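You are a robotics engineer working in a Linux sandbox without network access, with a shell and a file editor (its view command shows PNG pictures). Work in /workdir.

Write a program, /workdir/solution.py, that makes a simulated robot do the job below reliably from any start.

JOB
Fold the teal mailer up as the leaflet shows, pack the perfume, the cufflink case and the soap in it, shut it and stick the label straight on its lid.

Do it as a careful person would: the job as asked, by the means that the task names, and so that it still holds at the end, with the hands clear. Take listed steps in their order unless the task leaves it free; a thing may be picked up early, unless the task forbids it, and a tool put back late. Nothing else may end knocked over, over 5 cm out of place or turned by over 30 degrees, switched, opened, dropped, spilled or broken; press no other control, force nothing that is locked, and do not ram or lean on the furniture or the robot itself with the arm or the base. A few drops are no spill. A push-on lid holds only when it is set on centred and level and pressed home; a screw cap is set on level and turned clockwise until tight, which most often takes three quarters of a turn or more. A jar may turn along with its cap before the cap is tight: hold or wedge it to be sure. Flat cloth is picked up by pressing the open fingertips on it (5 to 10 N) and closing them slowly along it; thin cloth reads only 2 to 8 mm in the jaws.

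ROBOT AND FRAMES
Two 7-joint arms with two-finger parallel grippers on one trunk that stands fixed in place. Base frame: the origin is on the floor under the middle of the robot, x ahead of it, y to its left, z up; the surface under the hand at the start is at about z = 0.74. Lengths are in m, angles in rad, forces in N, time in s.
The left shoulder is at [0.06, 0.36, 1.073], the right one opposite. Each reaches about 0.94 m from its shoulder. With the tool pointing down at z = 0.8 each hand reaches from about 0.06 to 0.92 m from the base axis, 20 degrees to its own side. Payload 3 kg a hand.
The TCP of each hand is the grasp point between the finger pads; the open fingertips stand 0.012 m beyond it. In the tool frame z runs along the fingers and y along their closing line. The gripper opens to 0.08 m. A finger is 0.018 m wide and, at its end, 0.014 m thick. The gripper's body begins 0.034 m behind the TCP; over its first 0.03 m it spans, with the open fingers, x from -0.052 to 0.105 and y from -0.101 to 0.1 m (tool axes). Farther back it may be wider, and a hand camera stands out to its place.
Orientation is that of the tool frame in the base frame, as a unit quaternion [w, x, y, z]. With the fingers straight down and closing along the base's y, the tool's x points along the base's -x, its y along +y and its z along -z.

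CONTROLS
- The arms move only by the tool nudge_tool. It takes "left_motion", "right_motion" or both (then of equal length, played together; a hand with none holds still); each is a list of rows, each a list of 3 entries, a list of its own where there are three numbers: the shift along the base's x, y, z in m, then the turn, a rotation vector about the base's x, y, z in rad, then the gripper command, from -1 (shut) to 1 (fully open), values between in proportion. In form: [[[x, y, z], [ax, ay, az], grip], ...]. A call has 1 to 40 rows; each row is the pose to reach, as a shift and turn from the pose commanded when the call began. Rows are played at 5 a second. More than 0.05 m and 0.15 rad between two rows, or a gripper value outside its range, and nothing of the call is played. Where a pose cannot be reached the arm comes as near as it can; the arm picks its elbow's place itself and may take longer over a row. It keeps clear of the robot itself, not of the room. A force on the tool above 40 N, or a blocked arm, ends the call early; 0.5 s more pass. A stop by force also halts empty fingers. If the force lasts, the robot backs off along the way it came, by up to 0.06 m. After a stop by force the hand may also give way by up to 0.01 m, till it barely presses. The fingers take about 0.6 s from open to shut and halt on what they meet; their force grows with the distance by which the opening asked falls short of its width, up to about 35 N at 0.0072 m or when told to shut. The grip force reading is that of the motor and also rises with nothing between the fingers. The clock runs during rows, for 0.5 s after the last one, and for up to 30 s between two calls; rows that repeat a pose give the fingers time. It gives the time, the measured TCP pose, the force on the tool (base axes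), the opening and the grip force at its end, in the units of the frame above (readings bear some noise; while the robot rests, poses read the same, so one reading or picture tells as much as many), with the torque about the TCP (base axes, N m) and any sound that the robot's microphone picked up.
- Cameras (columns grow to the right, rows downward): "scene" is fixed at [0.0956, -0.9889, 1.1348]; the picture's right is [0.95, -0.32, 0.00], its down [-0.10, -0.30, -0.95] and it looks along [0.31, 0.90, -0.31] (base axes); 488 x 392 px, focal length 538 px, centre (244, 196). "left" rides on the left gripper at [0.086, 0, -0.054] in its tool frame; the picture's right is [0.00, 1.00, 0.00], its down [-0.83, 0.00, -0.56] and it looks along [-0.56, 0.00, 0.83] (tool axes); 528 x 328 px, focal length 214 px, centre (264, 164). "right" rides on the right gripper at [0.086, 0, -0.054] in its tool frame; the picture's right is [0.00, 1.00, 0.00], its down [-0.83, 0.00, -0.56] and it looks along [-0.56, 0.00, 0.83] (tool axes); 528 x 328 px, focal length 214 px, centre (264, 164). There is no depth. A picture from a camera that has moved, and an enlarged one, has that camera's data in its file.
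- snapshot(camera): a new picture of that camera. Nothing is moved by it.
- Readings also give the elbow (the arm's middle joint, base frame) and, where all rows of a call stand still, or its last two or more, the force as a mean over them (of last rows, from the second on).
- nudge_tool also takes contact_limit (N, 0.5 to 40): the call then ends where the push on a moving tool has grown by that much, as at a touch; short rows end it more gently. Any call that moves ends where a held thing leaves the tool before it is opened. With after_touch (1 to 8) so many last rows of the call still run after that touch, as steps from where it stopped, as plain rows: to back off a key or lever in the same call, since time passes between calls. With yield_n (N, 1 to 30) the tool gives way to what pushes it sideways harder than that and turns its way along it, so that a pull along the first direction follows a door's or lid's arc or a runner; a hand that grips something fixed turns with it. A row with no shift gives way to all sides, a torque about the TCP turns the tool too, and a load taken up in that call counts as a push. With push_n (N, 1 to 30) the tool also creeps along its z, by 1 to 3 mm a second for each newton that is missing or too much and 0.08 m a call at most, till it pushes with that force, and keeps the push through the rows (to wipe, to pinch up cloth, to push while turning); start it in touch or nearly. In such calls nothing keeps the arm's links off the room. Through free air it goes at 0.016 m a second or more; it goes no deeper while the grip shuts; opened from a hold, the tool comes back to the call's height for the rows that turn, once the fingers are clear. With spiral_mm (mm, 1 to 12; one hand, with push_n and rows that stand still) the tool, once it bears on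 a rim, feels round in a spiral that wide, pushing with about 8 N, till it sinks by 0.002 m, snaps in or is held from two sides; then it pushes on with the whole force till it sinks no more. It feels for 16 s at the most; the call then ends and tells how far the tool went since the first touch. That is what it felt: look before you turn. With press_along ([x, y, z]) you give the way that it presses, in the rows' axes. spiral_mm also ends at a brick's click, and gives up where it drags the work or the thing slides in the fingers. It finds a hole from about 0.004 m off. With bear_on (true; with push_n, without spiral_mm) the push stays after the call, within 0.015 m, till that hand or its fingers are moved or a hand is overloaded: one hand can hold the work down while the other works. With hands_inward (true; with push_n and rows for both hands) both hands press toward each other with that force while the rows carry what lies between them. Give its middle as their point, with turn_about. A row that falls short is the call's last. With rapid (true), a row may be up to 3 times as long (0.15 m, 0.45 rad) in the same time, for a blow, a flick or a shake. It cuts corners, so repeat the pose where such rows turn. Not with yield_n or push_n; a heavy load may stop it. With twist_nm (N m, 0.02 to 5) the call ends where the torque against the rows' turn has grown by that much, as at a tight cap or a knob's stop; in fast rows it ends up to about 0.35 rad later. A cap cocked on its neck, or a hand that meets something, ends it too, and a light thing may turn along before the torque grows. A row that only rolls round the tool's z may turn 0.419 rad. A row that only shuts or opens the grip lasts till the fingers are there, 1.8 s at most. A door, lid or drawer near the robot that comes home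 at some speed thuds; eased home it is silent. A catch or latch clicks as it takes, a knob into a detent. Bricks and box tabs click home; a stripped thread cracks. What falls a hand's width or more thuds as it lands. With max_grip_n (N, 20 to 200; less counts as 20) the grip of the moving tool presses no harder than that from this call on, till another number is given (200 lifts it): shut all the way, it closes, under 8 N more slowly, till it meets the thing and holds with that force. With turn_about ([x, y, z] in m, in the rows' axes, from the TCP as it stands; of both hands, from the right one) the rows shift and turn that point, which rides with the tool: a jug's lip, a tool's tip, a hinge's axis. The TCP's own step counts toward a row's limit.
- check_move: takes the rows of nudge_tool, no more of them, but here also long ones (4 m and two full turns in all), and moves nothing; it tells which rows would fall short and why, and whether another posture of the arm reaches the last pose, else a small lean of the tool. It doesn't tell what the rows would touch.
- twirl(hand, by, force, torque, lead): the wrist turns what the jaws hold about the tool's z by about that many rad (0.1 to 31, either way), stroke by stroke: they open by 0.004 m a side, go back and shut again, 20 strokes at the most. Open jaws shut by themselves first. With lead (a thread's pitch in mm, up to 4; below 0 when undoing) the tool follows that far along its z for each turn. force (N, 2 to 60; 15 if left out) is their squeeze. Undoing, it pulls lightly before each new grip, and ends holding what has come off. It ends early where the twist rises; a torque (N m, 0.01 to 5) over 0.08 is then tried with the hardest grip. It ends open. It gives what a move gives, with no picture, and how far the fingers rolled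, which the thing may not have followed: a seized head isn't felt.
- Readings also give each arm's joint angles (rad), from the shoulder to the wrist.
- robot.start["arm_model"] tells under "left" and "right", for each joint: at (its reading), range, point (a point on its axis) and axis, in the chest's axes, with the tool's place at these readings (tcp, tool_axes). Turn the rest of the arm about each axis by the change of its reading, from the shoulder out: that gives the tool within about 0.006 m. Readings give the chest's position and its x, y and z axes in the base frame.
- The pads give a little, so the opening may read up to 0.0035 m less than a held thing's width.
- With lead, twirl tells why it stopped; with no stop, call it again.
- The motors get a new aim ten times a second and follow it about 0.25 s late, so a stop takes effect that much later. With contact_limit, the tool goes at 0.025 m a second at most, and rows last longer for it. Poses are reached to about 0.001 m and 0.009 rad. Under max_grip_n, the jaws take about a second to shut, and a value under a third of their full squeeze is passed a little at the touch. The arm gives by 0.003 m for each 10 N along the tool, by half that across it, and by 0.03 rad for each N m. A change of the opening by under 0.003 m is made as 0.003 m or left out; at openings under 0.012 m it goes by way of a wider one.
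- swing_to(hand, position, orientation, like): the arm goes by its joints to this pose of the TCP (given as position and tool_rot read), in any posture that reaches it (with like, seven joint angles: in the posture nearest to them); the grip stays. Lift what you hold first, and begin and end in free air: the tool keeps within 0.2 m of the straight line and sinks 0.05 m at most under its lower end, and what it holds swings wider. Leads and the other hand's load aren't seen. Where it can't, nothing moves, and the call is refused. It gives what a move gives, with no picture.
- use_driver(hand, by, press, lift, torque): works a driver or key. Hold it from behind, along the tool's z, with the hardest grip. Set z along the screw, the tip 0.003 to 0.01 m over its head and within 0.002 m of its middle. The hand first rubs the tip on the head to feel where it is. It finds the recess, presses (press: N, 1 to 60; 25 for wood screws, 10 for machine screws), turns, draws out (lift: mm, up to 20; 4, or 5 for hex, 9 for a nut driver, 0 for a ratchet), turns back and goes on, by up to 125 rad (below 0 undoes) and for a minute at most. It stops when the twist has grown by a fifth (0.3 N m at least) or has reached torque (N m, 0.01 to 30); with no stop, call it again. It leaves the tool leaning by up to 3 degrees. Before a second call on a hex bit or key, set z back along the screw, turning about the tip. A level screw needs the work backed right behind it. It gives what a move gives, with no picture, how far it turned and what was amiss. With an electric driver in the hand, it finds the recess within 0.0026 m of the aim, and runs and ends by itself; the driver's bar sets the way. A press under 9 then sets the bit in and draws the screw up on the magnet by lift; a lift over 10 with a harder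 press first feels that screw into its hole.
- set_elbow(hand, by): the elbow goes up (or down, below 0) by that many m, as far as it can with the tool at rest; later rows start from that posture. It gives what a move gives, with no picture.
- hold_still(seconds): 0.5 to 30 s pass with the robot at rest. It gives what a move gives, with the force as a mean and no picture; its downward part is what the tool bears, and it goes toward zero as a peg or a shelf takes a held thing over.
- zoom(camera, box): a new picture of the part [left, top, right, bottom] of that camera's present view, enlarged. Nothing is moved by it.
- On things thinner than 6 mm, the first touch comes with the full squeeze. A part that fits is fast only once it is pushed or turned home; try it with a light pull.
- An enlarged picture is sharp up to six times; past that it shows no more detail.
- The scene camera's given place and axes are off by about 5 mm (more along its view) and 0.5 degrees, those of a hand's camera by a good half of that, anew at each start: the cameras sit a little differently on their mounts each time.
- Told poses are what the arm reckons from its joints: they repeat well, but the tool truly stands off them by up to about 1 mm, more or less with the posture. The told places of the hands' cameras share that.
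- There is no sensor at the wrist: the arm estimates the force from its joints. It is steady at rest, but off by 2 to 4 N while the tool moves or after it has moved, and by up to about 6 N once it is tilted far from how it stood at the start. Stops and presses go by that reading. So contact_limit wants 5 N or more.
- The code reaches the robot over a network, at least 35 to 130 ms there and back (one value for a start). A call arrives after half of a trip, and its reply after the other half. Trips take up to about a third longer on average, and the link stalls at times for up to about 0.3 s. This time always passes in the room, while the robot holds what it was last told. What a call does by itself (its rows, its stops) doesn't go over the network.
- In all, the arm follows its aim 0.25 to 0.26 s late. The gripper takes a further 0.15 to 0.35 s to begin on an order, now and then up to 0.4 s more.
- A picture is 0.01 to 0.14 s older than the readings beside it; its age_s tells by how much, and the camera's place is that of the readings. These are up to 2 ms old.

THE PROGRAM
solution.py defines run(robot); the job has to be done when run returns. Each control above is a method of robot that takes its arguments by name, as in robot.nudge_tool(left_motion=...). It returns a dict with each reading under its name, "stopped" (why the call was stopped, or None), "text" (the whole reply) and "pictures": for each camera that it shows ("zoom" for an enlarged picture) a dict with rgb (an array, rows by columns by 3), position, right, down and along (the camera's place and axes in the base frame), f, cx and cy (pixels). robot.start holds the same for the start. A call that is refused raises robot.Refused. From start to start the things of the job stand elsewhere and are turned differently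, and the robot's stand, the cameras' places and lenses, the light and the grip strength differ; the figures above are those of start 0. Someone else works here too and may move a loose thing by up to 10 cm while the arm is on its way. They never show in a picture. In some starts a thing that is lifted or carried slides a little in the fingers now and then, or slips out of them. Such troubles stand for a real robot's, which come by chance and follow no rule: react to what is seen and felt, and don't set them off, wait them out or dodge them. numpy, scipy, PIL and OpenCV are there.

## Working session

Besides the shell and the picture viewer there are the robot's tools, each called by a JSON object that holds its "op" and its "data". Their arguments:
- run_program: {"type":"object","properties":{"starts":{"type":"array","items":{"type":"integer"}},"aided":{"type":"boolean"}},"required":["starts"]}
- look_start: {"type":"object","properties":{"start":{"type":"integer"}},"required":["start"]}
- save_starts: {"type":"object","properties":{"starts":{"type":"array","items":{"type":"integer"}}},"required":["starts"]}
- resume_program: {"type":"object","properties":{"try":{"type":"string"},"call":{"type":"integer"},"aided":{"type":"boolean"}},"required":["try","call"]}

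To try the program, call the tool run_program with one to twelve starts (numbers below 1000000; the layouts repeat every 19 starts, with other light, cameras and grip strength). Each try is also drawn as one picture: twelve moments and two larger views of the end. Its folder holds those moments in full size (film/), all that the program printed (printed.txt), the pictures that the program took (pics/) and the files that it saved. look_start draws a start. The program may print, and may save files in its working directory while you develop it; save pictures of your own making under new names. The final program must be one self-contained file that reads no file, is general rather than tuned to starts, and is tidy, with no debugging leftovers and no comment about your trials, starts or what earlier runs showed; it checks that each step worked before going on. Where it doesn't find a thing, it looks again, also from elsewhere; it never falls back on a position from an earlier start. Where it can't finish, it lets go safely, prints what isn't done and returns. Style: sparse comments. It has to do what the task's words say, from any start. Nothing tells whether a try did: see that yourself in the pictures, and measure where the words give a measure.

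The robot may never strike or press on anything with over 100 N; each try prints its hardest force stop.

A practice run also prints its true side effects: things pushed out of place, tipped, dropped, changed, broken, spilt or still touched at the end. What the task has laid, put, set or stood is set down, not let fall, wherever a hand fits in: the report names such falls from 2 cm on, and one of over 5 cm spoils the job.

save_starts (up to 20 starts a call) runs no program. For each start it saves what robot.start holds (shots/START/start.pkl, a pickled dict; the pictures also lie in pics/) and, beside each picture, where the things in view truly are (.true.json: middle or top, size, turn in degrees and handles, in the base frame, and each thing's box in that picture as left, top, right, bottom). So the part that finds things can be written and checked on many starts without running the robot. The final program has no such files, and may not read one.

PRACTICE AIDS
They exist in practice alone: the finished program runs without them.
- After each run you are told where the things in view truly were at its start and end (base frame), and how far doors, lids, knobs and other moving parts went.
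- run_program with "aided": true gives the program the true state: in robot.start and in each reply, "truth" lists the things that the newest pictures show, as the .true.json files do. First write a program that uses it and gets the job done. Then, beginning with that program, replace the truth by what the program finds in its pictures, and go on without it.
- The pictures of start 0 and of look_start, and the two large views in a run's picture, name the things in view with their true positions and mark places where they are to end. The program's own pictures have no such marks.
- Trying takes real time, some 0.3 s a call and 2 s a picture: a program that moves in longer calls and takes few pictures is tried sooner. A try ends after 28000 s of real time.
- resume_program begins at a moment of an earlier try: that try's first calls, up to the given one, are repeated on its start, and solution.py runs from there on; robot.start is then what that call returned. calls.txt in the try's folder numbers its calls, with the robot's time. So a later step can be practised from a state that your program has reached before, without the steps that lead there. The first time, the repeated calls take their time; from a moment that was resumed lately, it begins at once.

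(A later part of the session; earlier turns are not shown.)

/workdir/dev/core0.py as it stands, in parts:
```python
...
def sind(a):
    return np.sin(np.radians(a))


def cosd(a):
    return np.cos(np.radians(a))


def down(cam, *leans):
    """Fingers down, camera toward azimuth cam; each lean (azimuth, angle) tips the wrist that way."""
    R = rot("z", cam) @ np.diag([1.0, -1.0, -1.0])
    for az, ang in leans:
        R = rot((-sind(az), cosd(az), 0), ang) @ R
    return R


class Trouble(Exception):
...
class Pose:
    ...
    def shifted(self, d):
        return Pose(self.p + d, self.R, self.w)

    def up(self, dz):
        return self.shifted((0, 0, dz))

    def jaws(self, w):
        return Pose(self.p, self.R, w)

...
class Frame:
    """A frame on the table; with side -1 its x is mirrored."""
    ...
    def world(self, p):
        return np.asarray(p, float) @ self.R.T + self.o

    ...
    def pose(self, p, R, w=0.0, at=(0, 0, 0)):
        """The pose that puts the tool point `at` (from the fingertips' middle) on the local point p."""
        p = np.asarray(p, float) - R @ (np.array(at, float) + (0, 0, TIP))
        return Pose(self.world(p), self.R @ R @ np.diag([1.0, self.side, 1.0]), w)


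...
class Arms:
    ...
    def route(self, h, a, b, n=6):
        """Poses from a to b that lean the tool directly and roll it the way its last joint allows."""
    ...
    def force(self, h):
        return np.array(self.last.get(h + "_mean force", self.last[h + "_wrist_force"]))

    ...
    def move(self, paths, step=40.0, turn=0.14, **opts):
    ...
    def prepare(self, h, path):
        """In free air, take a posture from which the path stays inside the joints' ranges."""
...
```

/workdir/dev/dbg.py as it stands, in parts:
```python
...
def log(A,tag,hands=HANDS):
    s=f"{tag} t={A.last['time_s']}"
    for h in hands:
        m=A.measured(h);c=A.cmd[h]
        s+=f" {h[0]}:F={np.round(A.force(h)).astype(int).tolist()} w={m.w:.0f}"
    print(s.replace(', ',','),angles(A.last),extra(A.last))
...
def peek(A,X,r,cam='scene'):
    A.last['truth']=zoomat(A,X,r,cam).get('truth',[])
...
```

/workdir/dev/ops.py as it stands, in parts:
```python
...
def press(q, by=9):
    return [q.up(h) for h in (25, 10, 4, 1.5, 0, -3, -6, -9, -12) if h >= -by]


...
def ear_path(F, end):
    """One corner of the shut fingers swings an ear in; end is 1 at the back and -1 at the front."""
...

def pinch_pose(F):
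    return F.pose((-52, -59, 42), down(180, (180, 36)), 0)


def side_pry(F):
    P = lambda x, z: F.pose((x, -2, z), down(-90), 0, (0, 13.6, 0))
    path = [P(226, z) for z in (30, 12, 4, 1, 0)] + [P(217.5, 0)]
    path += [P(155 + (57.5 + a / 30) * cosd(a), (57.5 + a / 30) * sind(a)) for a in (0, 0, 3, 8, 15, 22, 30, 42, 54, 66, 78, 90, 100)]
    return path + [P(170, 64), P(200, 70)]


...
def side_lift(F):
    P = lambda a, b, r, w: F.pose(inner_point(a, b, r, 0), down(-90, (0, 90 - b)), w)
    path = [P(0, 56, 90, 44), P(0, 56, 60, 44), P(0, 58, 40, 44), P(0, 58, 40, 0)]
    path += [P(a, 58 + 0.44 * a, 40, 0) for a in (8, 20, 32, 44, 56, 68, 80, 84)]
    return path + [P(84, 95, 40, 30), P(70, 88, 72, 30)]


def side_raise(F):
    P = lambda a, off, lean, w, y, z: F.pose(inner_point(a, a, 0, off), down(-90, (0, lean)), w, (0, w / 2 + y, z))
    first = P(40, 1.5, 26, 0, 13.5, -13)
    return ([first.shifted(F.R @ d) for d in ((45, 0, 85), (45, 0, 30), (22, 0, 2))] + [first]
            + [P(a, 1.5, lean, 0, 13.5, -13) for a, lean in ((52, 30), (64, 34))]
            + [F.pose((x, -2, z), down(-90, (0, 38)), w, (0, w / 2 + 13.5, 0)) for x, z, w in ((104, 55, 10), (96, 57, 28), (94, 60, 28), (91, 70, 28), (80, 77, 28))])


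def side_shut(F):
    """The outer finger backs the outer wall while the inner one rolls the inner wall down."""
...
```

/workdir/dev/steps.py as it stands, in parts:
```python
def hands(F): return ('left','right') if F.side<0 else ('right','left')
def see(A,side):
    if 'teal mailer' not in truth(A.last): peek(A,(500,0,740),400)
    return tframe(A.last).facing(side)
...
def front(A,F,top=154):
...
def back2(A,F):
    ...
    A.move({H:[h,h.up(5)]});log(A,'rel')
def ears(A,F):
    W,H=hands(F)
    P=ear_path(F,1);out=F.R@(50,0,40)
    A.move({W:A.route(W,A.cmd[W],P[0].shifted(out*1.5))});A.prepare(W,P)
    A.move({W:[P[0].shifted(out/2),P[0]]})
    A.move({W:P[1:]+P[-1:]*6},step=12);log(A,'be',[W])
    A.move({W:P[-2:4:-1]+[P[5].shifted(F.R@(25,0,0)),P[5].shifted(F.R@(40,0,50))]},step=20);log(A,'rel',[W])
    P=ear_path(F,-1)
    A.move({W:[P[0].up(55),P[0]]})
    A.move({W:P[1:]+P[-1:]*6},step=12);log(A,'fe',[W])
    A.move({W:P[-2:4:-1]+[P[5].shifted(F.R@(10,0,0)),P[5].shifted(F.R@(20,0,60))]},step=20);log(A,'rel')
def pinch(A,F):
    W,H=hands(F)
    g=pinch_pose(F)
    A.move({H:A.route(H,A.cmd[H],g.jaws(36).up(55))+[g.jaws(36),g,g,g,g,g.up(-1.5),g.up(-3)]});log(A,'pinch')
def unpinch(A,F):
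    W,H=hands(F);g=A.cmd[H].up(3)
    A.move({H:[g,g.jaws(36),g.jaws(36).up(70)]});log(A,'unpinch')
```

{"op": "run_program", "data": {"starts": [6,12,10], "aided": true}}

```text
start 6: the program ran to its end; ended at 81 s after 26 calls; force stops 0; side effects: none; picture: runs/042_start6/film.png
truly, at the start (base frame, m): teal mailer middle [0.433, -0.085, 0.741], turned -94.0 degrees; perfume middle [0.56, 0.192, 0.751], turned -163.0 degrees; teal mailer inside top [0.437, -0.085, 0.743], turned -94.0 degrees; cufflink case middle [0.374, 0.243, 0.75], turned 105.0 degrees; soap middle [0.468, 0.248, 0.749], turned 98.0 degrees; label middle [0.567, -0.399, 0.815], turned -77.0 degrees; teal mailer left inner wall middle [0.446, 0.104, 0.741], turned to 0.0 degrees (shut 90.0, open 0.0); teal mailer left wall top middle [0.443, 0.071, 0.741], turned to 0.0 degrees (shut 90.0, open 0.0); teal mailer left back ear middle [0.528, 0.023, 0.741], turned to 0.0 degrees (shut 90.0, open 0.0); teal mailer left outer wall middle [0.441, 0.037, 0.741], turned to -0.0 degrees (shut 90.0, open 0.0); leaflet middle [0.808, 0.16, 0.873], turned -77.0 degrees; teal mailer right back ear middle [0.513, -0.204, 0.741], turned to 0.0 degrees (shut 90.0, open 0.0); teal mailer right outer wall middle [0.425, -0.206, 0.741], turned to -0.0 degrees (shut 90.0, open 0.0); teal mailer right wall top middle [0.422, -0.24, 0.741], turned to 0.0 degrees (shut 90.0, open 0.0); teal mailer left lid wing middle [0.618, 0.005, 0.741], turned to 0.0 degrees (shut 90.0, open 0.0); teal mailer right inner wall middle [0.42, -0.273, 0.741], turned to 0.0 degrees (shut 90.0, open 0.0)
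truly, at the end (base frame, m): teal mailer middle [0.439, -0.085, 0.742], turned -96.0 degrees; perfume middle [0.56, 0.192, 0.751], turned -163.0 degrees; soap middle [0.468, 0.248, 0.749], turned 98.0 degrees; label middle [0.567, -0.399, 0.815], turned -77.0 degrees; teal mailer right inner wall middle [0.419, -0.273, 0.741], turned to 0.1 degrees (shut 90.0, open 0.0); teal mailer right wall top middle [0.423, -0.24, 0.742], turned to -0.1 degrees (shut 90.0, open 0.0); teal mailer right outer wall middle [0.426, -0.206, 0.742], turned to 0.0 degrees (shut 90.0, open 0.0); teal mailer right back ear middle [0.492, -0.205, 0.77], turned to -6.5 degrees (shut 90.0, open 0.0); teal mailer left back ear middle [0.516, 0.021, 0.77], turned to -6.5 degrees (shut 90.0, open 0.0); teal mailer right front ear middle [0.361, -0.191, 0.77], turned to -11.8 degrees (shut 90.0, open 0.0); teal mailer left lid wing middle [0.514, 0.008, 0.861], turned to 22.7 degrees (shut 90.0, open 0.0); teal mailer left inner wall middle [0.459, 0.102, 0.742], turned to 0.0 degrees (shut 90.0, open 0.0); teal mailer left wall top middle [0.455, 0.069, 0.742], turned to 0.0 degrees (shut 90.0, open 0.0); teal mailer left outer wall middle [0.452, 0.036, 0.742], turned to 0.0 degrees (shut 90.0, open 0.0); teal mailer right lid wing middle [0.502, -0.194, 0.86], turned to 0.0 degrees (shut 90.0, open 0.0); teal mailer left front ear middle [0.384, 0.034, 0.77], turned to -11.8 degrees (shut 90.0, open 0.0)
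truly, parts that move: teal mailer left inner wall turns from 90 (shut) to 0 (open) degrees: 0 at the start, 0 to 0 on the way, 0 at the end; teal mailer left wall top turns from 90 (shut) to 0 (open) degrees: 0 at the start, 0 to 0 on the way, 0 at the end; teal mailer left back ear turns from 90 (shut) to 0 (open) degrees: 0 at the start, -20 to 0 on the way, -6.5 at the end; teal mailer left outer wall turns from 90 (shut) to 0 (open) degrees: -0 at the start, -0 to -0 on the way, 0 at the end; teal mailer right back ear turns from 90 (shut) to 0 (open) degrees: 0 at the start, -20 to 0 on the way, -6.5 at the end; teal mailer right outer wall turns from 90 (shut) to 0 (open) degrees: -0 at the start, -0 to -0 on the way, 0 at the end; teal mailer right wall top turns from 90 (shut) to 0 (open) degrees: 0 at the start, -0.1 to 0.1 on the way, -0.1 at the end; teal mailer left lid wing turns from 90 (shut) to 0 (open) degrees: 0 at the start, 0 to 37.2 on the way, 22.7 at the end
pry t=10.1 l:F=[2,0,1] w=0 r:F=[-5,-5,25] w=80 LLW=22 M=434,-85,741,-94,0 
roll t=14.4 l:F=[6,3,-1] w=0 LLW=37 LID=5 M=437,-86,742,-96,0 
b t=17.7 l:F=[2,5,5] w=0 LLW=36 BW=100 LID=2 
off t=22.6 l:F=[0,0,1] w=0 r:F=[-2,0,0] w=80 LLW=23 BW=43 LID=1 
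CALL 7
hold t=32.0 l:F=[2,1,2] w=0 r:F=[-6,-4,20] w=80 BW=42 
pry t=35.9 l:F=[-11,6,0] w=0 r:F=[2,-3,22] w=80 FW=27 M=440,-86,742,-96,0 
[  0.3  59.1 -55.9]
pry2 t=39.8 l:F=[-7,3,3] w=0 r:F=[3,-3,22] w=80 FW=54 
90 t=44.0 l:F=[-2,-4,2] w=0 r:F=[2,-2,22] w=80 FW=86 M=442,-85,741,-97,0 
top t=45.8 l:F=[-6,-1,16] w=0 LFE=-16 RFE=-16 FW=143 
held t=51.5 l:F=[-4,-2,12] w=0 LFE=-28 RFE=-28 FW=147 
[-0.5 -0.4  5.1]
off t=54.9 l:F=[1,0,-1] w=0 r:F=[-1,-1,0] w=80 LFE=-12 FW=85 RFE=-12 M=440,-85,741,-96,0 
CALL 19
prepare left 0.23 0.38 [-0.9  0.6  1.2  2.4  0.4  0.4  1.3] [-0.6  0.4  0.9  2.4  0.8  0.6  1. ]
B t=69.7 l:F=[8,11,15] w=0 LBE=-5 BW=140 LID=2 RBE=-5 
held t=75.3 l:F=[6,9,10] w=0 r:F=[-5,-5,29] w=76 LBE=-20 BW=145 RBE=-20 
[3.7 3.3 3.4]
rel t=80.6 l:F=[1,-1,1] w=0 r:F=[0,1,1] w=76 RBE=-6 LBE=-6 
CALL 26

start 12: the program ran to its end; ended at 16 s after 4 calls; force stops 0; side effects: gift mailer is still touched; gift mailer left dust is still touched; gift mailer right side is still touched; picture: runs/042_start12/film.png
truly, at the start (base frame, m): teal mailer middle [0.519, 0.013, 0.741], turned -117.0 degrees; perfume middle [0.721, 0.167, 0.751], turned 149.0 degrees; teal mailer inside top [0.523, 0.011, 0.743], turned -117.0 degrees; cufflink case middle [0.647, 0.266, 0.75], turned 118.0 degrees; soap middle [0.458, 0.368, 0.749], turned 159.0 degrees; label middle [0.664, -0.324, 0.815], turned -97.0 degrees; teal mailer right back ear middle [0.547, -0.128, 0.741], turned to 0.0 degrees (shut 90.0, open 0.0); teal mailer right lid wing middle [0.633, -0.158, 0.741], turned to 0.0 degrees (shut 90.0, open 0.0); label feeder middle [0.705, -0.33, 0.777], turned -97.0 degrees; teal mailer right wall top middle [0.449, -0.126, 0.741],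 turned to 0.0 degrees (shut 90.0, open 0.0); teal mailer right inner wall middle [0.434, -0.155, 0.741], turned to 0.0 degrees (shut 90.0, open 0.0); teal mailer right outer wall middle [0.464, -0.095, 0.741], turned to -0.0 degrees (shut 90.0, open 0.0); teal mailer lid middle [0.678, -0.067, 0.741], turned to -0.0 degrees (shut 90.0, open 0.0); teal mailer back wall middle [0.599, -0.027, 0.741], turned to -0.0 degrees (shut 90.0, open 0.0); teal mailer tuck flap middle [0.753, -0.104, 0.741], turned to -0.0 degrees (shut 90.0, open 0.0); teal mailer left front ear middle [0.491, 0.154, 0.741], turned to -0.0 degrees (shut 90.0, open 0.0)
truly, at the end (base frame, m): teal mailer middle [0.522, 0.011, 0.741], turned -119.0 degrees; perfume middle [0.721, 0.167, 0.751], turned 149.0 degrees; teal mailer inside top [0.525, 0.009, 0.743], turned -119.0 degrees; cufflink case middle [0.647, 0.266, 0.75], turned 118.0 degrees; soap middle [0.458, 0.368, 0.749], turned 159.0 degrees; label middle [0.664, -0.324, 0.815], turned -97.0 degrees; teal mailer left lid wing middle [0.723, 0.011, 0.768], turned to 38.0 degrees (shut 90.0, open 0.0); teal mailer right outer wall middle [0.463, -0.096, 0.741], turned to -0.0 degrees (shut 90.0, open 0.0); teal mailer right front ear middle [0.39, -0.046, 0.742], turned to 0.0 degrees (shut 90.0, open 0.0); teal mailer right wall top middle [0.447, -0.125, 0.741], turned to 0.0 degrees (shut 90.0, open 0.0); teal mailer front wall middle [0.444, 0.054, 0.742], turned to 0.0 degrees (shut 90.0, open 0.0); teal mailer left back ear middle [0.654, 0.068, 0.744], turned to 0.0 degrees (shut 90.0, open 0.0); teal mailer lid middle [0.676, -0.075, 0.754], turned to 1.9 degrees (shut 90.0, open 0.0); teal mailer right inner wall middle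 [0.43, -0.154, 0.742], turned to -0.0 degrees (shut 90.0, open 0.0); teal mailer right back ear middle [0.544, -0.131, 0.744], turned to 0.0 degrees (shut 90.0, open 0.0); teal mailer tuck flap middle [0.749, -0.115, 0.765], turned to 0.1 degrees (shut 90.0, open 0.0)
truly, parts that move: teal mailer right back ear turns from 90 (shut) to 0 (open) degrees: 0 at the start, 0 to 0 on the way, 0 at the end; teal mailer right lid wing turns from 90 (shut) to 0 (open) degrees: 0 at the start, 0 to 0 on the way, 0 at the end; teal mailer right wall top turns from 90 (shut) to 0 (open) degrees: 0 at the start, 0 to 0 on the way, 0 at the end; teal mailer right inner wall turns from 90 (shut) to 0 (open) degrees: 0 at the start, 0 to 0 on the way, -0 at the end; teal mailer right outer wall turns from 90 (shut) to 0 (open) degrees: -0 at the start, -0 to -0 on the way, -0 at the end; teal mailer lid turns from 90 (shut) to 0 (open) degrees: -0 at the start, -0 to 1.9 on the way, 1.9 at the end; teal mailer back wall turns from 90 (shut) to 0 (open) degrees: -0 at the start, -0 to -0 on the way, -0 at the end; teal mailer tuck flap turns from 90 (shut) to 0 (open) degrees: -0 at the start, -0 to 0.1 on the way, 0.1 at the end
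pry t=10.8 l:F=[-2,-1,1] w=0 r:F=[-4,-7,20] w=80 LLW=22 M=519,13,741,-117,0 
resync left [17.9 -0.2 -3.3]
TROUBLE call 4 left hand out of reach, approached as far as the arm can: row 15 (row 15: the arm is stretched; short by 0.009 m and 0.017 rad)

start 10: the program ran to its end; ended at 15 s after 4 calls; force stops 0; side effects: gift mailer is still touched; gift mailer left dust is still touched; gift mailer right side is still touched; picture: runs/042_start10/film.png
truly, at the start (base frame, m): teal mailer middle [0.519, -0.127, 0.741], turned -106.0 degrees; perfume middle [0.67, 0.195, 0.751], turned -120.0 degrees; teal mailer inside top [0.523, -0.128, 0.743], turned -106.0 degrees; cufflink case middle [0.512, 0.173, 0.75], turned -55.0 degrees; soap middle [0.465, 0.291, 0.749], turned -179.0 degrees; label middle [0.64, -0.405, 0.815], turned -120.0 degrees; teal mailer right lid wing middle [0.661, -0.275, 0.741], turned to 0.0 degrees (shut 90.0, open 0.0); teal mailer right back ear middle [0.572, -0.261, 0.741], turned to 0.0 degrees (shut 90.0, open 0.0); teal mailer lid middle [0.689, -0.176, 0.741], turned to -0.0 degrees (shut 90.0, open 0.0); teal mailer back wall middle [0.605, -0.152, 0.741], turned to -0.0 degrees (shut 90.0, open 0.0); teal mailer tuck flap middle [0.77, -0.2, 0.741], turned to -0.0 degrees (shut 90.0, open 0.0); teal mailer right outer wall middle [0.485, -0.243, 0.741], turned to -0.0 degrees (shut 90.0, open 0.0); label feeder middle [0.676, -0.426, 0.777], turned -120.0 degrees; teal mailer right wall top middle [0.475, -0.276, 0.741], turned to 0.0 degrees (shut 90.0, open 0.0); teal mailer left lid wing middle [0.719, -0.079, 0.741], turned to 0.0 degrees (shut 90.0, open 0.0); teal mailer right inner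 wall middle [0.466, -0.308, 0.741], turned to 0.0 degrees (shut 90.0, open 0.0)
truly, at the end (base frame, m): teal mailer middle [0.523, -0.131, 0.741], turned -109.0 degrees; perfume middle [0.67, 0.195, 0.751], turned -120.0 degrees; teal mailer inside top [0.527, -0.132, 0.743], turned -109.0 degrees; cufflink case middle [0.512, 0.173, 0.75], turned -55.0 degrees; soap middle [0.465, 0.291, 0.749], turned -179.0 degrees; label middle [0.64, -0.405, 0.815], turned -120.0 degrees; teal mailer left lid wing middle [0.722, -0.096, 0.767], turned to 36.6 degrees (shut 90.0, open 0.0); teal mailer right outer wall middle [0.484, -0.245, 0.741], turned to -0.0 degrees (shut 90.0, open 0.0); teal mailer right front ear middle [0.403, -0.209, 0.742], turned to 0.0 degrees (shut 90.0, open 0.0); teal mailer right wall top middle [0.473, -0.277, 0.741], turned to 0.1 degrees (shut 90.0, open 0.0); teal mailer front wall middle [0.439, -0.101, 0.742], turned to 0.0 degrees (shut 90.0, open 0.0); teal mailer left back ear middle [0.644, -0.052, 0.744], turned to 0.0 degrees (shut 90.0, open 0.0); teal mailer lid middle [0.691, -0.188, 0.754], turned to 2.0 degrees (shut 90.0, open 0.0); teal mailer right inner wall middle [0.462, -0.309, 0.742], turned to -0.0 degrees (shut 90.0, open 0.0); teal mailer right back ear middle [0.569, -0.267, 0.744], turned to 0.0 degrees (shut 90.0, open 0.0); teal mailer tuck flap middle [0.769, -0.216, 0.764], turned to 0.2 degrees (shut 90.0, open 0.0)
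truly, parts that move: teal mailer right lid wing turns from 90 (shut) to 0 (open) degrees: 0 at the start, 0 to 0 on the way, 0 at the end; teal mailer right back ear turns from 90 (shut) to 0 (open) degrees: 0 at the start, 0 to 0 on the way, 0 at the end; teal mailer lid turns from 90 (shut) to 0 (open) degrees: -0 at the start, -0 to 2 on the way, 2 at the end; teal mailer back wall turns from 90 (shut) to 0 (open) degrees: -0 at the start, -0 to -0 on the way, -0 at the end; teal mailer tuck flap turns from 90 (shut) to 0 (open) degrees: -0 at the start, -0 to 0.2 on the way, 0.2 at the end; teal mailer right outer wall turns from 90 (shut) to 0 (open) degrees: -0 at the start, -0 to -0 on the way, -0 at the end; teal mailer right wall top turns from 90 (shut) to 0 (open) degrees: 0 at the start, 0 to 0.1 on the way, 0.1 at the end; teal mailer left lid wing turns from 90 (shut) to 0 (open) degrees: 0 at the start, 0 to 36.6 on the way, 36.6 at the end
pry t=10.6 l:F=[-2,-1,1] w=0 r:F=[-6,-4,20] w=80 LLW=19 M=520,-128,741,-107,0 
resync left [22.5 -0.4 -2.6]
TROUBLE call 4 left hand out of reach, approached as far as the arm can: row 15 (row 15: the arm is stretched; short by 0.003 m and 0.0 rad)
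```

```bash
cd /workdir; ls -la --time-style=full-iso runs/042*/ | grep -E "printed|film.png|solution|^runs"
cat > dev/e8.py <<'E'
def main(A,robot):
    F=see(A,-1);W,H=hands(F)
    h=F.pose((-203,0,3),down(180),76)
    A.move({H:press(h,6)[2:]+[h.up(-8)]})
    ears(A,F);A.move({H:[h,h.up(90)]});print('CALL',robot.n)
    peek(A,F.world((0,0,30)),150);log(A,'look')
    F=see(A,1);pinch(A,F)
    G=Frame((500,-20,740),-90);g=pinch_pose(G)
    A.move({'left':[A.cmd['left'].up(3),g,g.up(-1.5),g.up(-3)]},step=15);log(A,'drag')
    F=see(A,1);ears(A,F);print('CALL',robot.n)
    peek(A,F.world((0,0,30)),150);log(A,'look')
    W='right';P=side_pry(F)
    A.move({W:A.route(W,A.cmd[W],P[0].up(50))});A.prepare(W,P+side_lift(F)+side_raise(F));print('CALL',robot.n)
    A.move({W:P});log(A,'pry')
    A.move({W:side_lift(F)},step=15);log(A,'lift')
    P=side_raise(F)
    A.move({W:P[:3]})
    A.move({W:P[3:]},step=12);log(A,'raised');print('CALL',robot.n)
    for i,q in enumerate(side_shut(F)):
        A.move({W:[q,q]},step=8);log(A,f's{i}',[W])
        if np.linalg.norm(A.force(W))>20: break
    peek(A,F.world((80,0,20)),70,W);print('CALL',robot.n)
    if i<6: return
    A.move({W:q.jaws(0)});log(A,'sq',[W])
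    A.move({W:[q.jaws(0).up(-d) for d in(2,4,6)]});log(A,'push',[W])
    A.move({W:q.jaws(40).up(-2)});log(A,'op',[W])
    A.move({W:q.jaws(40).up(70)});log(A,'up',[W])
    peek(A,F.world((70,0,30)),90,W);log(A,'look')
E
./mk dev/ops.py dev/steps.py dev/e8.py
```

```text
runs/042_start10/:
-rw-r--r--  1 agent agent 959699 1970-01-01 00:00:00.000000000 +0000 film.png
-rw-r--r--  1 agent agent    249 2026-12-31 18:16:13.550637444 +0000 printed.txt
-rw-r--r--  1 agent agent  19921 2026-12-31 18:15:45.688193714 +0000 solution.py
runs/042_start12/:
-rw-r--r--  1 agent agent 996387 1970-01-01 00:00:00.000000000 +0000 film.png
-rw-r--r--  1 agent agent    249 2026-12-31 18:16:14.629914949 +0000 printed.txt
-rw-r--r--  1 agent agent  19921 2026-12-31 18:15:45.754165950 +0000 solution.py
runs/042_start6/:
-rw-r--r--  1 agent agent 1257581 1970-01-01 00:00:00.000000000 +0000 film.png
-rw-r--r--  1 agent agent    1066 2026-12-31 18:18:06.273006095 +0000 printed.txt
-rw-r--r--  1 agent agent   19921 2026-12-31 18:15:45.492453246 +0000 solution.py
```

{"op": "resume_program", "data": {"try": "042_start6", "call": 26, "aided": true}}

```text
start 6: the program ran to its end; ended at 125 s after 14 calls; force stops 1, the hardest at 89 N; side effects: gift label feed is still touched; gift mailer front is still touched; picture: runs/043_start6/film.png
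truly, at the start (base frame, m): teal mailer middle [0.433, -0.085, 0.741], turned -94.0 degrees; perfume middle [0.56, 0.192, 0.751], turned -163.0 degrees; teal mailer inside top [0.437, -0.085, 0.743], turned -94.0 degrees; cufflink case middle [0.374, 0.243, 0.75], turned 105.0 degrees; soap middle [0.468, 0.248, 0.749], turned 98.0 degrees; label middle [0.567, -0.399, 0.815], turned -77.0 degrees; teal mailer left inner wall middle [0.446, 0.104, 0.741], turned to 0.0 degrees (shut 90.0, open 0.0); teal mailer left wall top middle [0.443, 0.071, 0.741], turned to 0.0 degrees (shut 90.0, open 0.0); teal mailer left back ear middle [0.528, 0.023, 0.741], turned to 0.0 degrees (shut 90.0, open 0.0); teal mailer left outer wall middle [0.441, 0.037, 0.741], turned to -0.0 degrees (shut 90.0, open 0.0); leaflet middle [0.808, 0.16, 0.873], turned -77.0 degrees; teal mailer right back ear middle [0.513, -0.204, 0.741], turned to 0.0 degrees (shut 90.0, open 0.0); teal mailer right outer wall middle [0.425, -0.206, 0.741], turned to -0.0 degrees (shut 90.0, open 0.0); teal mailer right wall top middle [0.422, -0.24, 0.741], turned to 0.0 degrees (shut 90.0, open 0.0); teal mailer left lid wing middle [0.618, 0.005, 0.741], turned to 0.0 degrees (shut 90.0, open 0.0); teal mailer right inner wall middle [0.42, -0.273, 0.741], turned to 0.0 degrees (shut 90.0, open 0.0)
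truly, at the end (base frame, m): teal mailer middle [0.502, -0.018, 0.742], turned -90.0 degrees; perfume middle [0.559, 0.216, 0.751], turned 169.0 degrees; teal mailer inside top [0.506, -0.018, 0.743], turned -90.0 degrees; cufflink case middle [0.374, 0.243, 0.75], turned 105.0 degrees; soap middle [0.468, 0.248, 0.749], turned 98.0 degrees; label middle [0.567, -0.399, 0.815], turned -77.0 degrees; teal mailer left front ear middle [0.467, 0.076, 0.771], turned to 74.1 degrees (shut 90.0, open 0.0); teal mailer front wall middle [0.443, -0.019, 0.772], turned to 89.6 degrees (shut 90.0, open 0.0); teal mailer left outer wall middle [0.501, 0.103, 0.742], turned to 0.2 degrees (shut 90.0, open 0.0); teal mailer right lid wing middle [0.603, -0.12, 0.853], turned to 0.0 degrees (shut 90.0, open 0.0); teal mailer left back ear middle [0.547, 0.078, 0.777], turned to 70.7 degrees (shut 90.0, open 0.0); teal mailer right back ear middle [0.574, -0.131, 0.768], turned to -6.5 degrees (shut 90.0, open 0.0); teal mailer left wall top middle [0.501, 0.137, 0.742], turned to 0.0 degrees (shut 90.0, open 0.0); teal mailer right inner wall middle [0.503, -0.207, 0.742], turned to 0.1 degrees (shut 90.0, open 0.0); teal mailer back wall middle [0.571, -0.018, 0.77], turned to 70.2 degrees (shut 90.0, open 0.0); teal mailer right wall top middle [0.503, -0.174, 0.742], turned to -0.1 degrees (shut 90.0, open 0.0)
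truly, parts that move: teal mailer left inner wall turns from 90 (shut) to 0 (open) degrees: 0 at the start, 0 to 0 on the way, 0 at the end; teal mailer left wall top turns from 90 (shut) to 0 (open) degrees: 0 at the start, 0 to 0 on the way, 0 at the end; teal mailer left back ear turns from 90 (shut) to 0 (open) degrees: 0 at the start, -20 to 133.3 on the way, 70.7 at the end; teal mailer left outer wall turns from 90 (shut) to 0 (open) degrees: -0 at the start, -0 to 0.2 on the way, 0.2 at the end; teal mailer right back ear turns from 90 (shut) to 0 (open) degrees: 0 at the start, -20 to 0 on the way, -6.5 at the end; teal mailer right outer wall turns from 90 (shut) to 0 (open) degrees: -0 at the start, -0 to 0.1 on the way, 0.1 at the end; teal mailer right wall top turns from 90 (shut) to 0 (open) degrees: 0 at the start, -0.1 to 0.1 on the way, -0.1 at the end; teal mailer left lid wing turns from 90 (shut) to 0 (open) degrees: 0 at the start, 0 to 37.2 on the way, 22.5 at the end
prepare left 0.16 0.16 [-0.8  1.   1.1  2.2 -0.3  0.4 -1.4] [-0.9  1.1  1.1  2.2 -0.6  0.4 -1.2]
be t=95.5 l:F=[0,1,1] w=0 LBE=133 BW=74 LFE=-12 LLW=23 FW=85 M=439,-85,742,-96,0 
rel t=99.7 l:F=[3,0,0] w=0 LBE=71 RFE=-12 RBE=-6 
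resync left [0.5 0.6 1.1]
fe t=109.2 l:F=[0,0,1] w=0 LFE=138 FW=84 
rel t=112.8 l:F=[2,0,1] w=0 r:F=[-4,-2,28] w=76 LFE=74 
resync left [-0.6 -1.3 -1.2]
CALL 9
look t=114.3 l:F=[0,0,1] w=0 r:F=[-1,-1,-1] w=76  
pinch t=120.7 l:F=[0,-2,10] w=3 r:F=[-1,0,-1] w=76 FW=90 
drag t=123.1 l:F=[-3,-2,12] w=3 r:F=[-2,-1,0] w=76 BW=70 LLW=22 M=501,-19,742,-90,0 
resync left [1.2 2.  3.2]
resync right [-7.7 -2.6 -1.2]
TROUBLE call 14 stopped in row 6 (right hand): the force on the tool passed its limit at 89 N (the readings are from after the stop); the commanded pose is now the measured one
```

```bash
cd /workdir
python3 - <<'E'
s=open('/workdir/dev/steps.py').read()
i=s.index('def ears');j=s.index('def pinch')
s=s[:i]+'''def ears(A,F):
    W,H=hands(F)
    P=ear_path(F,1);out=F.R@(25,0,50)
    A.move({W:A.route(W,A.cmd[W],P[0].shifted(out).up(40))});A.prepare(W,P)
    A.move({W:[P[0].shifted(out/2),P[0]]})
    A.move({W:P[1:]+P[-1:]*6},step=12);log(A,'be',[W])
    A.move({W:P[-2:4:-1]+[P[5].shifted(F.R@(25,0,0)),P[5].shifted(F.R@(45,0,50))]},step=20);log(A,'rel',[W])
    Q=lambda x,y:F.pose((x,y,125),down(0,(0,50)),0,(0,-13.6,0))
    k=35*sind(22 if F.side<0 else 0)
    A.move({W:[Q(160,40),Q(160,125),Q(112,125),Q(112,80),Q(112,44-k),Q(112,44-k),Q(112,85),Q(160,85),Q(160,20)]},step=25);log(A,'stand',[W])
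    P=ear_path(F,-1)
    A.move({W:[P[0].up(70).shifted(F.R@(30,0,0)),P[0].up(40),P[0]]})
    A.move({W:P[1:]+P[-1:]*6},step=12);log(A,'fe',[W])
    A.move({W:P[-2:4:-1]+[P[5].shifted(F.R@(10,0,0)),P[5].shifted(F.R@(20,0,60))]},step=20);log(A,'rel')
def side(A,F):
    W,H=hands(F);P=side_pry(F)
    A.move({W:A.route(W,A.cmd[W],P[0].up(50))});A.prepare(W,P+side_lift(F)+side_raise(F));print('CALL',A.robot.n)
    A.move({W:P});log(A,'pry')
    A.move({W:side_lift(F)},step=15);log(A,'lift')
    P=side_raise(F)
    A.move({W:P[:3]})
    A.move({W:P[3:]},step=12);log(A,'raised');print('CALL',A.robot.n)
    for i,q in enumerate(side_shut(F)):
        A.move({W:[q,q]},step=8);log(A,f's{i}',[W])
        if np.linalg.norm(A.force(W))>20: break
    peek(A,F.world((80,0,20)),70,W);print('CALL',A.robot.n)
    if i<6: raise Trouble('side')
    A.move({W:q.jaws(0)});log(A,'sq',[W])
    A.move({W:[q.jaws(0).up(-d) for d in(2,4,6)]});log(A,'push',[W])
    A.move({W:q.jaws(40).up(-2)});log(A,'op',[W])
    A.move({W:q.jaws(40).up(70)});log(A,'up',[W])
    peek(A,F.world((70,0,30)),90,W);log(A,'look')
'''+s[j:]
open('/workdir/dev/steps.py','w').write(s)
E
cat > dev/e8.py <<'E'
def main(A,robot):
    F=see(A,-1);W,H=hands(F)
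    A.move({H:A.cmd[H].up(90)})
    pinch(A,F)
    G=Frame((465,-110,740),-90,-1);g=pinch_pose(G)
    A.move({H:[A.cmd[H].up(3),g,g.up(-1.5),g.up(-3)]},step=15);log(A,'drag')
    F=see(A,-1);ears(A,F)
    side(A,F)
E
./mk dev/ops.py dev/steps.py dev/e8.py
```

```text
(no output)
```

{"op": "resume_program", "data": {"try": "042_start6", "call": 26, "aided": true}}

```text
start 6: the program ran to its end; ended at 148 s after 22 calls; force stops 0; side effects: gift mailer front is still touched; gift mailer left side is still touched; gift mailer left inner is still touched; picture: runs/044_start6/film.png
truly, at the start (base frame, m): teal mailer middle [0.433, -0.085, 0.741], turned -94.0 degrees; perfume middle [0.56, 0.192, 0.751], turned -163.0 degrees; teal mailer inside top [0.437, -0.085, 0.743], turned -94.0 degrees; cufflink case middle [0.374, 0.243, 0.75], turned 105.0 degrees; soap middle [0.468, 0.248, 0.749], turned 98.0 degrees; label middle [0.567, -0.399, 0.815], turned -77.0 degrees; teal mailer left inner wall middle [0.446, 0.104, 0.741], turned to 0.0 degrees (shut 90.0, open 0.0); teal mailer left wall top middle [0.443, 0.071, 0.741], turned to 0.0 degrees (shut 90.0, open 0.0); teal mailer left back ear middle [0.528, 0.023, 0.741], turned to 0.0 degrees (shut 90.0, open 0.0); teal mailer left outer wall middle [0.441, 0.037, 0.741], turned to -0.0 degrees (shut 90.0, open 0.0); leaflet middle [0.808, 0.16, 0.873], turned -77.0 degrees; teal mailer right back ear middle [0.513, -0.204, 0.741], turned to 0.0 degrees (shut 90.0, open 0.0); teal mailer right outer wall middle [0.425, -0.206, 0.741], turned to -0.0 degrees (shut 90.0, open 0.0); teal mailer right wall top middle [0.422, -0.24, 0.741], turned to 0.0 degrees (shut 90.0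, open 0.0); teal mailer left lid wing middle [0.618, 0.005, 0.741], turned to 0.0 degrees (shut 90.0, open 0.0); teal mailer right inner wall middle [0.42, -0.273, 0.741], turned to 0.0 degrees (shut 90.0, open 0.0)
truly, at the end (base frame, m): teal mailer middle [0.466, -0.113, 0.741], turned -90.0 degrees; perfume middle [0.56, 0.192, 0.751], turned -163.0 degrees; teal mailer inside top [0.47, -0.113, 0.743], turned -90.0 degrees; cufflink case middle [0.374, 0.243, 0.75], turned 105.0 degrees; soap middle [0.468, 0.248, 0.749], turned 98.0 degrees; label middle [0.567, -0.399, 0.815], turned -77.0 degrees; teal mailer left wall top middle [0.467, -0.025, 0.806], turned to 32.3 degrees (shut 90.0, open 0.0); teal mailer left inner wall middle [0.467, -0.051, 0.79], turned to 93.8 degrees (shut 90.0, open 0.0); teal mailer left outer wall middle [0.467, -0.023, 0.772], turned to 90.4 degrees (shut 90.0, open 0.0); teal mailer left front ear middle [0.434, -0.026, 0.771], turned to 90.0 degrees (shut 90.0, open 0.0); teal mailer left back ear middle [0.51, -0.027, 0.778], turned to 92.9 degrees (shut 90.0, open 0.0); teal mailer right front ear middle [0.401, -0.226, 0.771], turned to -11.8 degrees (shut 90.0, open 0.0); teal mailer front wall middle [0.407, -0.113, 0.772], turned to 89.7 degrees (shut 90.0, open 0.0); teal mailer right outer wall middle [0.465, -0.235, 0.742], turned to 0.7 degrees (shut 90.0, open 0.0); teal mailer left lid wing middle [0.555, -0.013, 0.858], turned to 22.7 degrees (shut 90.0, open 0.0); teal mailer back wall middle [0.535, -0.114, 0.771], turned to 71.3 degrees (shut 90.0, open 0.0)
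truly, parts that move: teal mailer left inner wall turns from 90 (shut) to 0 (open) degrees: 0 at the start, 0 to 93.8 on the way, 93.8 at the end; teal mailer left wall top turns from 90 (shut) to 0 (open) degrees: 0 at the start, 0 to 46.7 on the way, 32.3 at the end; teal mailer left back ear turns from 90 (shut) to 0 (open) degrees: 0 at the start, -6.5 to 131.4 on the way, 92.9 at the end; teal mailer left outer wall turns from 90 (shut) to 0 (open) degrees: -0 at the start, -0 to 90.4 on the way, 90.4 at the end; teal mailer right back ear turns from 90 (shut) to 0 (open) degrees: 0 at the start, -6.5 to 0 on the way, -6.5 at the end; teal mailer right outer wall turns from 90 (shut) to 0 (open) degrees: -0 at the start, -0 to 0.8 on the way, 0.7 at the end; teal mailer right wall top turns from 90 (shut) to 0 (open) degrees: 0 at the start, -0.1 to 0 on the way, -0.1 at the end; teal mailer left lid wing turns from 90 (shut) to 0 (open) degrees: 0 at the start, 0 to 22.8 on the way, 22.7 at the end
pinch t=86.3 l:F=[0,0,2] w=0 r:F=[-2,2,13] w=3 RFE=-12 FW=90 LBE=-6 LLW=23 BW=80 RBE=-6 LID=1 M=438,-85,742,-96,0 
drag t=88.1 l:F=[0,0,2] w=0 r:F=[-2,3,12] w=3 BW=77 LID=0 M=464,-110,742,-90,0 
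prepare left 0.11 0.12 [-0.7  0.9  1.1  2.2 -0.3  0.3 -1.2] [-0.7  1.   1.1  2.2 -0.5  0.3 -1. ]
be t=101.7 l:F=[1,0,0] w=0 LBE=131 BW=76 LFE=-12 LLW=22 
resync left [-1.   1.   0.4]
rel t=105.9 l:F=[1,0,0] w=0 LBE=70 BW=74 
stand t=110.7 l:F=[2,-2,0] w=0 LLW=23 ROW=1 BW=82 RLW=-1 
fe t=120.6 l:F=[0,1,0] w=0 LFE=144 BW=78 LID=1 
rel t=124.2 l:F=[1,1,0] w=0 r:F=[-1,2,12] w=3 LFE=77 
CALL 12
pry t=130.4 l:F=[0,0,0] w=0 r:F=[-1,-2,10] w=3 LIW=37 LWT=4 M=466,-113,742,-90,0 
lift t=138.0 l:F=[-1,-1,0] w=30 r:F=[2,2,9] w=3 LWT=6 LFE=84 LOW=35 BW=72 M=466,-111,742,-90,0 
raised t=142.8 l:F=[1,1,1] w=28 r:F=[-2,-3,10] w=3 LWT=38 LOW=83 LIW=34 LFE=89 LBE=87 BW=71 M=466,-113,741,-90,0 
CALL 16
s0 t=144.2 l:F=[1,1,2] w=28 LWT=39 LIW=40 LOW=89 LFE=90 LBE=91 
s1 t=145.4 l:F=[0,1,4] w=28 LWT=47 LIW=57 LOW=90 LBE=96 
s2 t=146.6 l:F=[-1,0,12] w=26 LWT=39 LIW=79 LBE=94 
s3 t=147.8 l:F=[-4,0,27] w=24 LWT=33 LIW=93 LBE=93 
CALL 22
TROUBLE call 22 side
```

```bash
cd /workdir
python3 - <<'E'
s=open('/workdir/dev/steps.py').read()
i=s.index("    Q=lambda x,y:F.pose((x,y,125)");j=s.index("    P=ear_path(F,-1)")
s=s[:i]+s[j:]
i=s.index("    for i,q in enumerate(side_shut(F)):");j=s.index("def pinch")
s=s[:i]+'''    A.move({W:side_shut(F)[:2]},step=8);log(A,'s1');print('CALL',A.robot.n)
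def stand(A,F):
    W,H=hands(F);g=A.cmd[H].up(3)
    Q=lambda a,r=205:F.pose((-55,59+r*cosd(a)+1.5,r*sind(a)),down(180,(180,36)),0,(0,-13.6,0))
    A.move({H:[g,g.jaws(36),g.jaws(36).up(40).shifted(F.R@(-20,-5,0))]});log(A,'free')
    A.move({H:[F.pose((-75,-60,260),down(180,(180,36))),Q(66,295),Q(52)]})
    A.move({H:[Q(a) for a in(65,75,85,94)]},step=15);log(A,'stand')
def shut(A,F):
    W,H=hands(F)
    for i,q in list(enumerate(side_shut(F)))[2:]:
        A.move({W:[q,q]},step=8);log(A,f's{i}',[W])
        if np.linalg.norm(A.force(W))>20: break
    peek(A,F.world((80,0,20)),70,W);print('CALL',A.robot.n)
    if i<6: raise Trouble('side')
    A.move({W:q.jaws(0)});log(A,'sq',[W])
    A.move({W:[q.jaws(0).up(-d) for d in(2,4,6)]});log(A,'push',[W])
    A.move({W:q.jaws(40).up(-2)});log(A,'op',[W])
    A.move({W:q.jaws(40).up(70)});log(A,'up',[W])
    peek(A,F.world((70,0,30)),90,W);log(A,'look')
'''+s[j:]
open('/workdir/dev/steps.py','w').write(s)
E
cat > dev/e8.py <<'E'
def main(A,robot):
    F=Frame((465,-112,740),-90,-1)
    stand(A,F);shut(A,F)
E
./mk dev/ops.py dev/steps.py dev/e8.py; sed -n 38,50p runs/044_start6/calls.txt
```

```text
38 125.4 s nudge_tool
39 130.4 s nudge_tool
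40 138.0 s nudge_tool
41 139.8 s nudge_tool
42 142.8 s nudge_tool
43 144.2 s nudge_tool
44 145.4 s nudge_tool
45 146.6 s nudge_tool
46 147.8 s nudge_tool
47 147.9 s snapshot
48 148.0 s zoom
```

{"op": "resume_program", "data": {"try": "044_start6", "call": 44, "aided": true}}

```text
start 6: the program ran to its end; ended at 162 s after 8 calls; force stops 0; side effects: gift mailer left dust is still touched; gift mailer left side is still touched; gift mailer left inner is still touched; gift mailer flap is still touched; picture: runs/045_start6/film.png
truly, at the start (base frame, m): teal mailer middle [0.433, -0.085, 0.741], turned -94.0 degrees; perfume middle [0.56, 0.192, 0.751], turned -163.0 degrees; teal mailer inside top [0.437, -0.085, 0.743], turned -94.0 degrees; cufflink case middle [0.374, 0.243, 0.75], turned 105.0 degrees; soap middle [0.468, 0.248, 0.749], turned 98.0 degrees; label middle [0.567, -0.399, 0.815], turned -77.0 degrees; teal mailer left inner wall middle [0.446, 0.104, 0.741], turned to 0.0 degrees (shut 90.0, open 0.0); teal mailer left wall top middle [0.443, 0.071, 0.741], turned to 0.0 degrees (shut 90.0, open 0.0); teal mailer left back ear middle [0.528, 0.023, 0.741], turned to 0.0 degrees (shut 90.0, open 0.0); teal mailer left outer wall middle [0.441, 0.037, 0.741], turned to -0.0 degrees (shut 90.0, open 0.0); leaflet middle [0.808, 0.16, 0.873], turned -77.0 degrees; teal mailer right back ear middle [0.513, -0.204, 0.741], turned to 0.0 degrees (shut 90.0, open 0.0); teal mailer right outer wall middle [0.425, -0.206, 0.741], turned to -0.0 degrees (shut 90.0, open 0.0); teal mailer right wall top middle [0.422, -0.24, 0.741], turned to 0.0 degrees (shut 90.0, open 0.0); teal mailer left lid wing middle [0.618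, 0.005, 0.741], turned to 0.0 degrees (shut 90.0, open 0.0); teal mailer right inner wall middle [0.42, -0.273, 0.741], turned to 0.0 degrees (shut 90.0, open 0.0)
truly, at the end (base frame, m): teal mailer middle [0.465, -0.113, 0.742], turned -90.0 degrees; perfume middle [0.56, 0.192, 0.751], turned -163.0 degrees; teal mailer inside top [0.469, -0.113, 0.743], turned -90.0 degrees; cufflink case middle [0.374, 0.243, 0.75], turned 105.0 degrees; soap middle [0.468, 0.248, 0.749], turned 98.0 degrees; label middle [0.567, -0.399, 0.815], turned -77.0 degrees; teal mailer left inner wall middle [0.466, -0.028, 0.775], turned to 111.3 degrees (shut 90.0, open 0.0); teal mailer left outer wall middle [0.466, -0.022, 0.772], turned to 90.0 degrees (shut 90.0, open 0.0); teal mailer left wall top middle [0.466, -0.025, 0.804], turned to 68.7 degrees (shut 90.0, open 0.0); teal mailer left front ear middle [0.431, -0.025, 0.772], turned to 89.6 degrees (shut 90.0, open 0.0); teal mailer left back ear middle [0.498, -0.025, 0.77], turned to 89.6 degrees (shut 90.0, open 0.0); teal mailer tuck flap middle [0.508, -0.113, 0.943], turned to 3.3 degrees (shut 90.0, open 0.0); teal mailer left lid wing middle [0.514, -0.011, 0.86], turned to 9.1 degrees (shut 90.0, open 0.0); teal mailer right lid wing middle [0.518, -0.215, 0.861], turned to -1.3 degrees (shut 90.0, open 0.0); teal mailer front wall middle [0.404, -0.113, 0.772], turned to 86.2 degrees (shut 90.0, open 0.0); teal mailer back wall middle [0.524, -0.113, 0.772], turned to 91.2 degrees (shut 90.0, open 0.0)
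truly, parts that move: teal mailer left inner wall turns from 90 (shut) to 0 (open) degrees: 0 at the start, 0 to 111.3 on the way, 111.3 at the end; teal mailer left wall top turns from 90 (shut) to 0 (open) degrees: 0 at the start, 0 to 81.9 on the way, 68.7 at the end; teal mailer left back ear turns from 90 (shut) to 0 (open) degrees: 0 at the start, -6.5 to 131.4 on the way, 89.6 at the end; teal mailer left outer wall turns from 90 (shut) to 0 (open) degrees: -0 at the start, -0 to 90.3 on the way, 90 at the end; teal mailer right back ear turns from 90 (shut) to 0 (open) degrees: 0 at the start, -6.5 to 0 on the way, -6.5 at the end; teal mailer right outer wall turns from 90 (shut) to 0 (open) degrees: -0 at the start, -0 to 0.8 on the way, 0 at the end; teal mailer right wall top turns from 90 (shut) to 0 (open) degrees: 0 at the start, -0.1 to 0 on the way, -0.1 at the end; teal mailer left lid wing turns from 90 (shut) to 0 (open) degrees: 0 at the start, 0 to 22.8 on the way, 9.1 at the end
resync right [-1.   2.6 -2.6]
free t=147.2 l:F=[1,0,2] w=28 r:F=[0,2,0] w=36 LWT=46 LIW=58 LOW=90 LFE=90 LBE=96 RFE=-12 FW=88 LLW=23 ROW=1 BW=71 LID=1 RBE=-6 M=466,-113,741,-91,0 
stand t=154.8 l:F=[0,0,3] w=28 r:F=[0,1,0] w=0 LWT=49 LIW=61 LOW=86 LFE=89 LBE=89 TF=2 LLW=7 RLW=-1 LID=4 FW=87 BW=90 ROW=0 M=461,-114,742,-93,0 
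s2 t=156.0 l:F=[-1,0,4] w=25 LWT=65 LIW=69 LOW=87 LLW=8 FW=86 
s3 t=157.7 l:F=[0,-1,3] w=22 LWT=73 LIW=81 LOW=88 LLW=12 LID=2 M=459,-114,741,-95,0 
s4 t=158.9 l:F=[1,-1,3] w=20 LIW=84 LOW=89 LWT=82 LBE=90 LLW=16 
s5 t=160.4 l:F=[0,0,7] w=16 LIW=100 LOW=90 LWT=72 LFE=90 LLW=15 BW=91 M=461,-113,741,-94,0 
resync left [-2.1 -1.1  0.5]
TROUBLE call 8 stopped in row 2 (left hand): the held thing left the tool; the commanded pose is now the measured one
```

```bash
cd /workdir; tail -22 runs/045_start6/replies.txt; grep -i -n "sound\|click" runs/04[45]*/replies.txt | head
cat > dev/e8.py <<'E'
def main(A,robot):
    F=Frame((465,-112,740),-90,-1);W,H=hands(F);q=side_shut(F)[-1]
    log(A,'go')
    peek(A,F.world((80,0,30)),50,W)
    A.move({W:[q.jaws(0)]*5});log(A,'sq',[W])
    A.move({H:[A.cmd[H].shifted((25,0,0)),A.cmd[H].shifted((30,-40,70))]});log(A,'H')
    for d in (2,4,6): A.move({W:q.jaws(0).up(-d)});log(A,'push',[W])
    peek(A,F.world((80,0,30)),50,W)
    A.move({W:q.jaws(40).up(-2)});log(A,'op',[W])
    A.move({W:q.jaws(40).up(70)});log(A,'up',[W])
    peek(A,F.world((70,0,30)),90,W);log(A,'look')
E
./mk dev/ops.py dev/steps.py dev/e8.py; tail -2 runs/045_start6/calls.txt
```

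```text
== 8 nudge_tool
time_s: 162.0
left_position: [0.4609, -0.0255, 0.7764]
left_tool_rot: [0.002, 0.001, 1.0, 0.001]
left_wrist_force: [-0.1, -0.2, 1.7]
left_ft_torque: [-0.05, 0.0, 0.06]
left_width: 0.0091
left_grasp_force: 30.4
left_joint angles: [1.011, 0.564, -0.22, 2.164, 0.271, 0.438, 0.578]
left_elbow: [0.2011, 0.169, 1.2968]
right_position: [0.5247, -0.1741, 0.9551]
right_tool_rot: [0.22, -0.672, 0.673, 0.218]
right_wrist_force: [0.6, 1.8, 0.1]
right_ft_torque: [-0.09, 0.16, 0.16]
right_width: 0.0
right_grasp_force: 30.2
right_joint angles: [-0.674, 0.03, 0.923, 2.428, 0.929, 0.759, -2.039]
right_elbow: [0.1469, -0.345, 1.3869]
left joints allow a turn about the tool's z of: [5.061, -1.92]
chest position: [0.0, -0.0002, 1.073]
chest axes: [[1.0, 0.0, 0.0], [0.0, 1.0, 0.0], [0.0, 0.0, 1.0]]
stopped in row 2 (left hand): the held thing left the tool; the commanded pose is now the measured one
51 160.4 s nudge_tool
52 162.0 s nudge_tool
```

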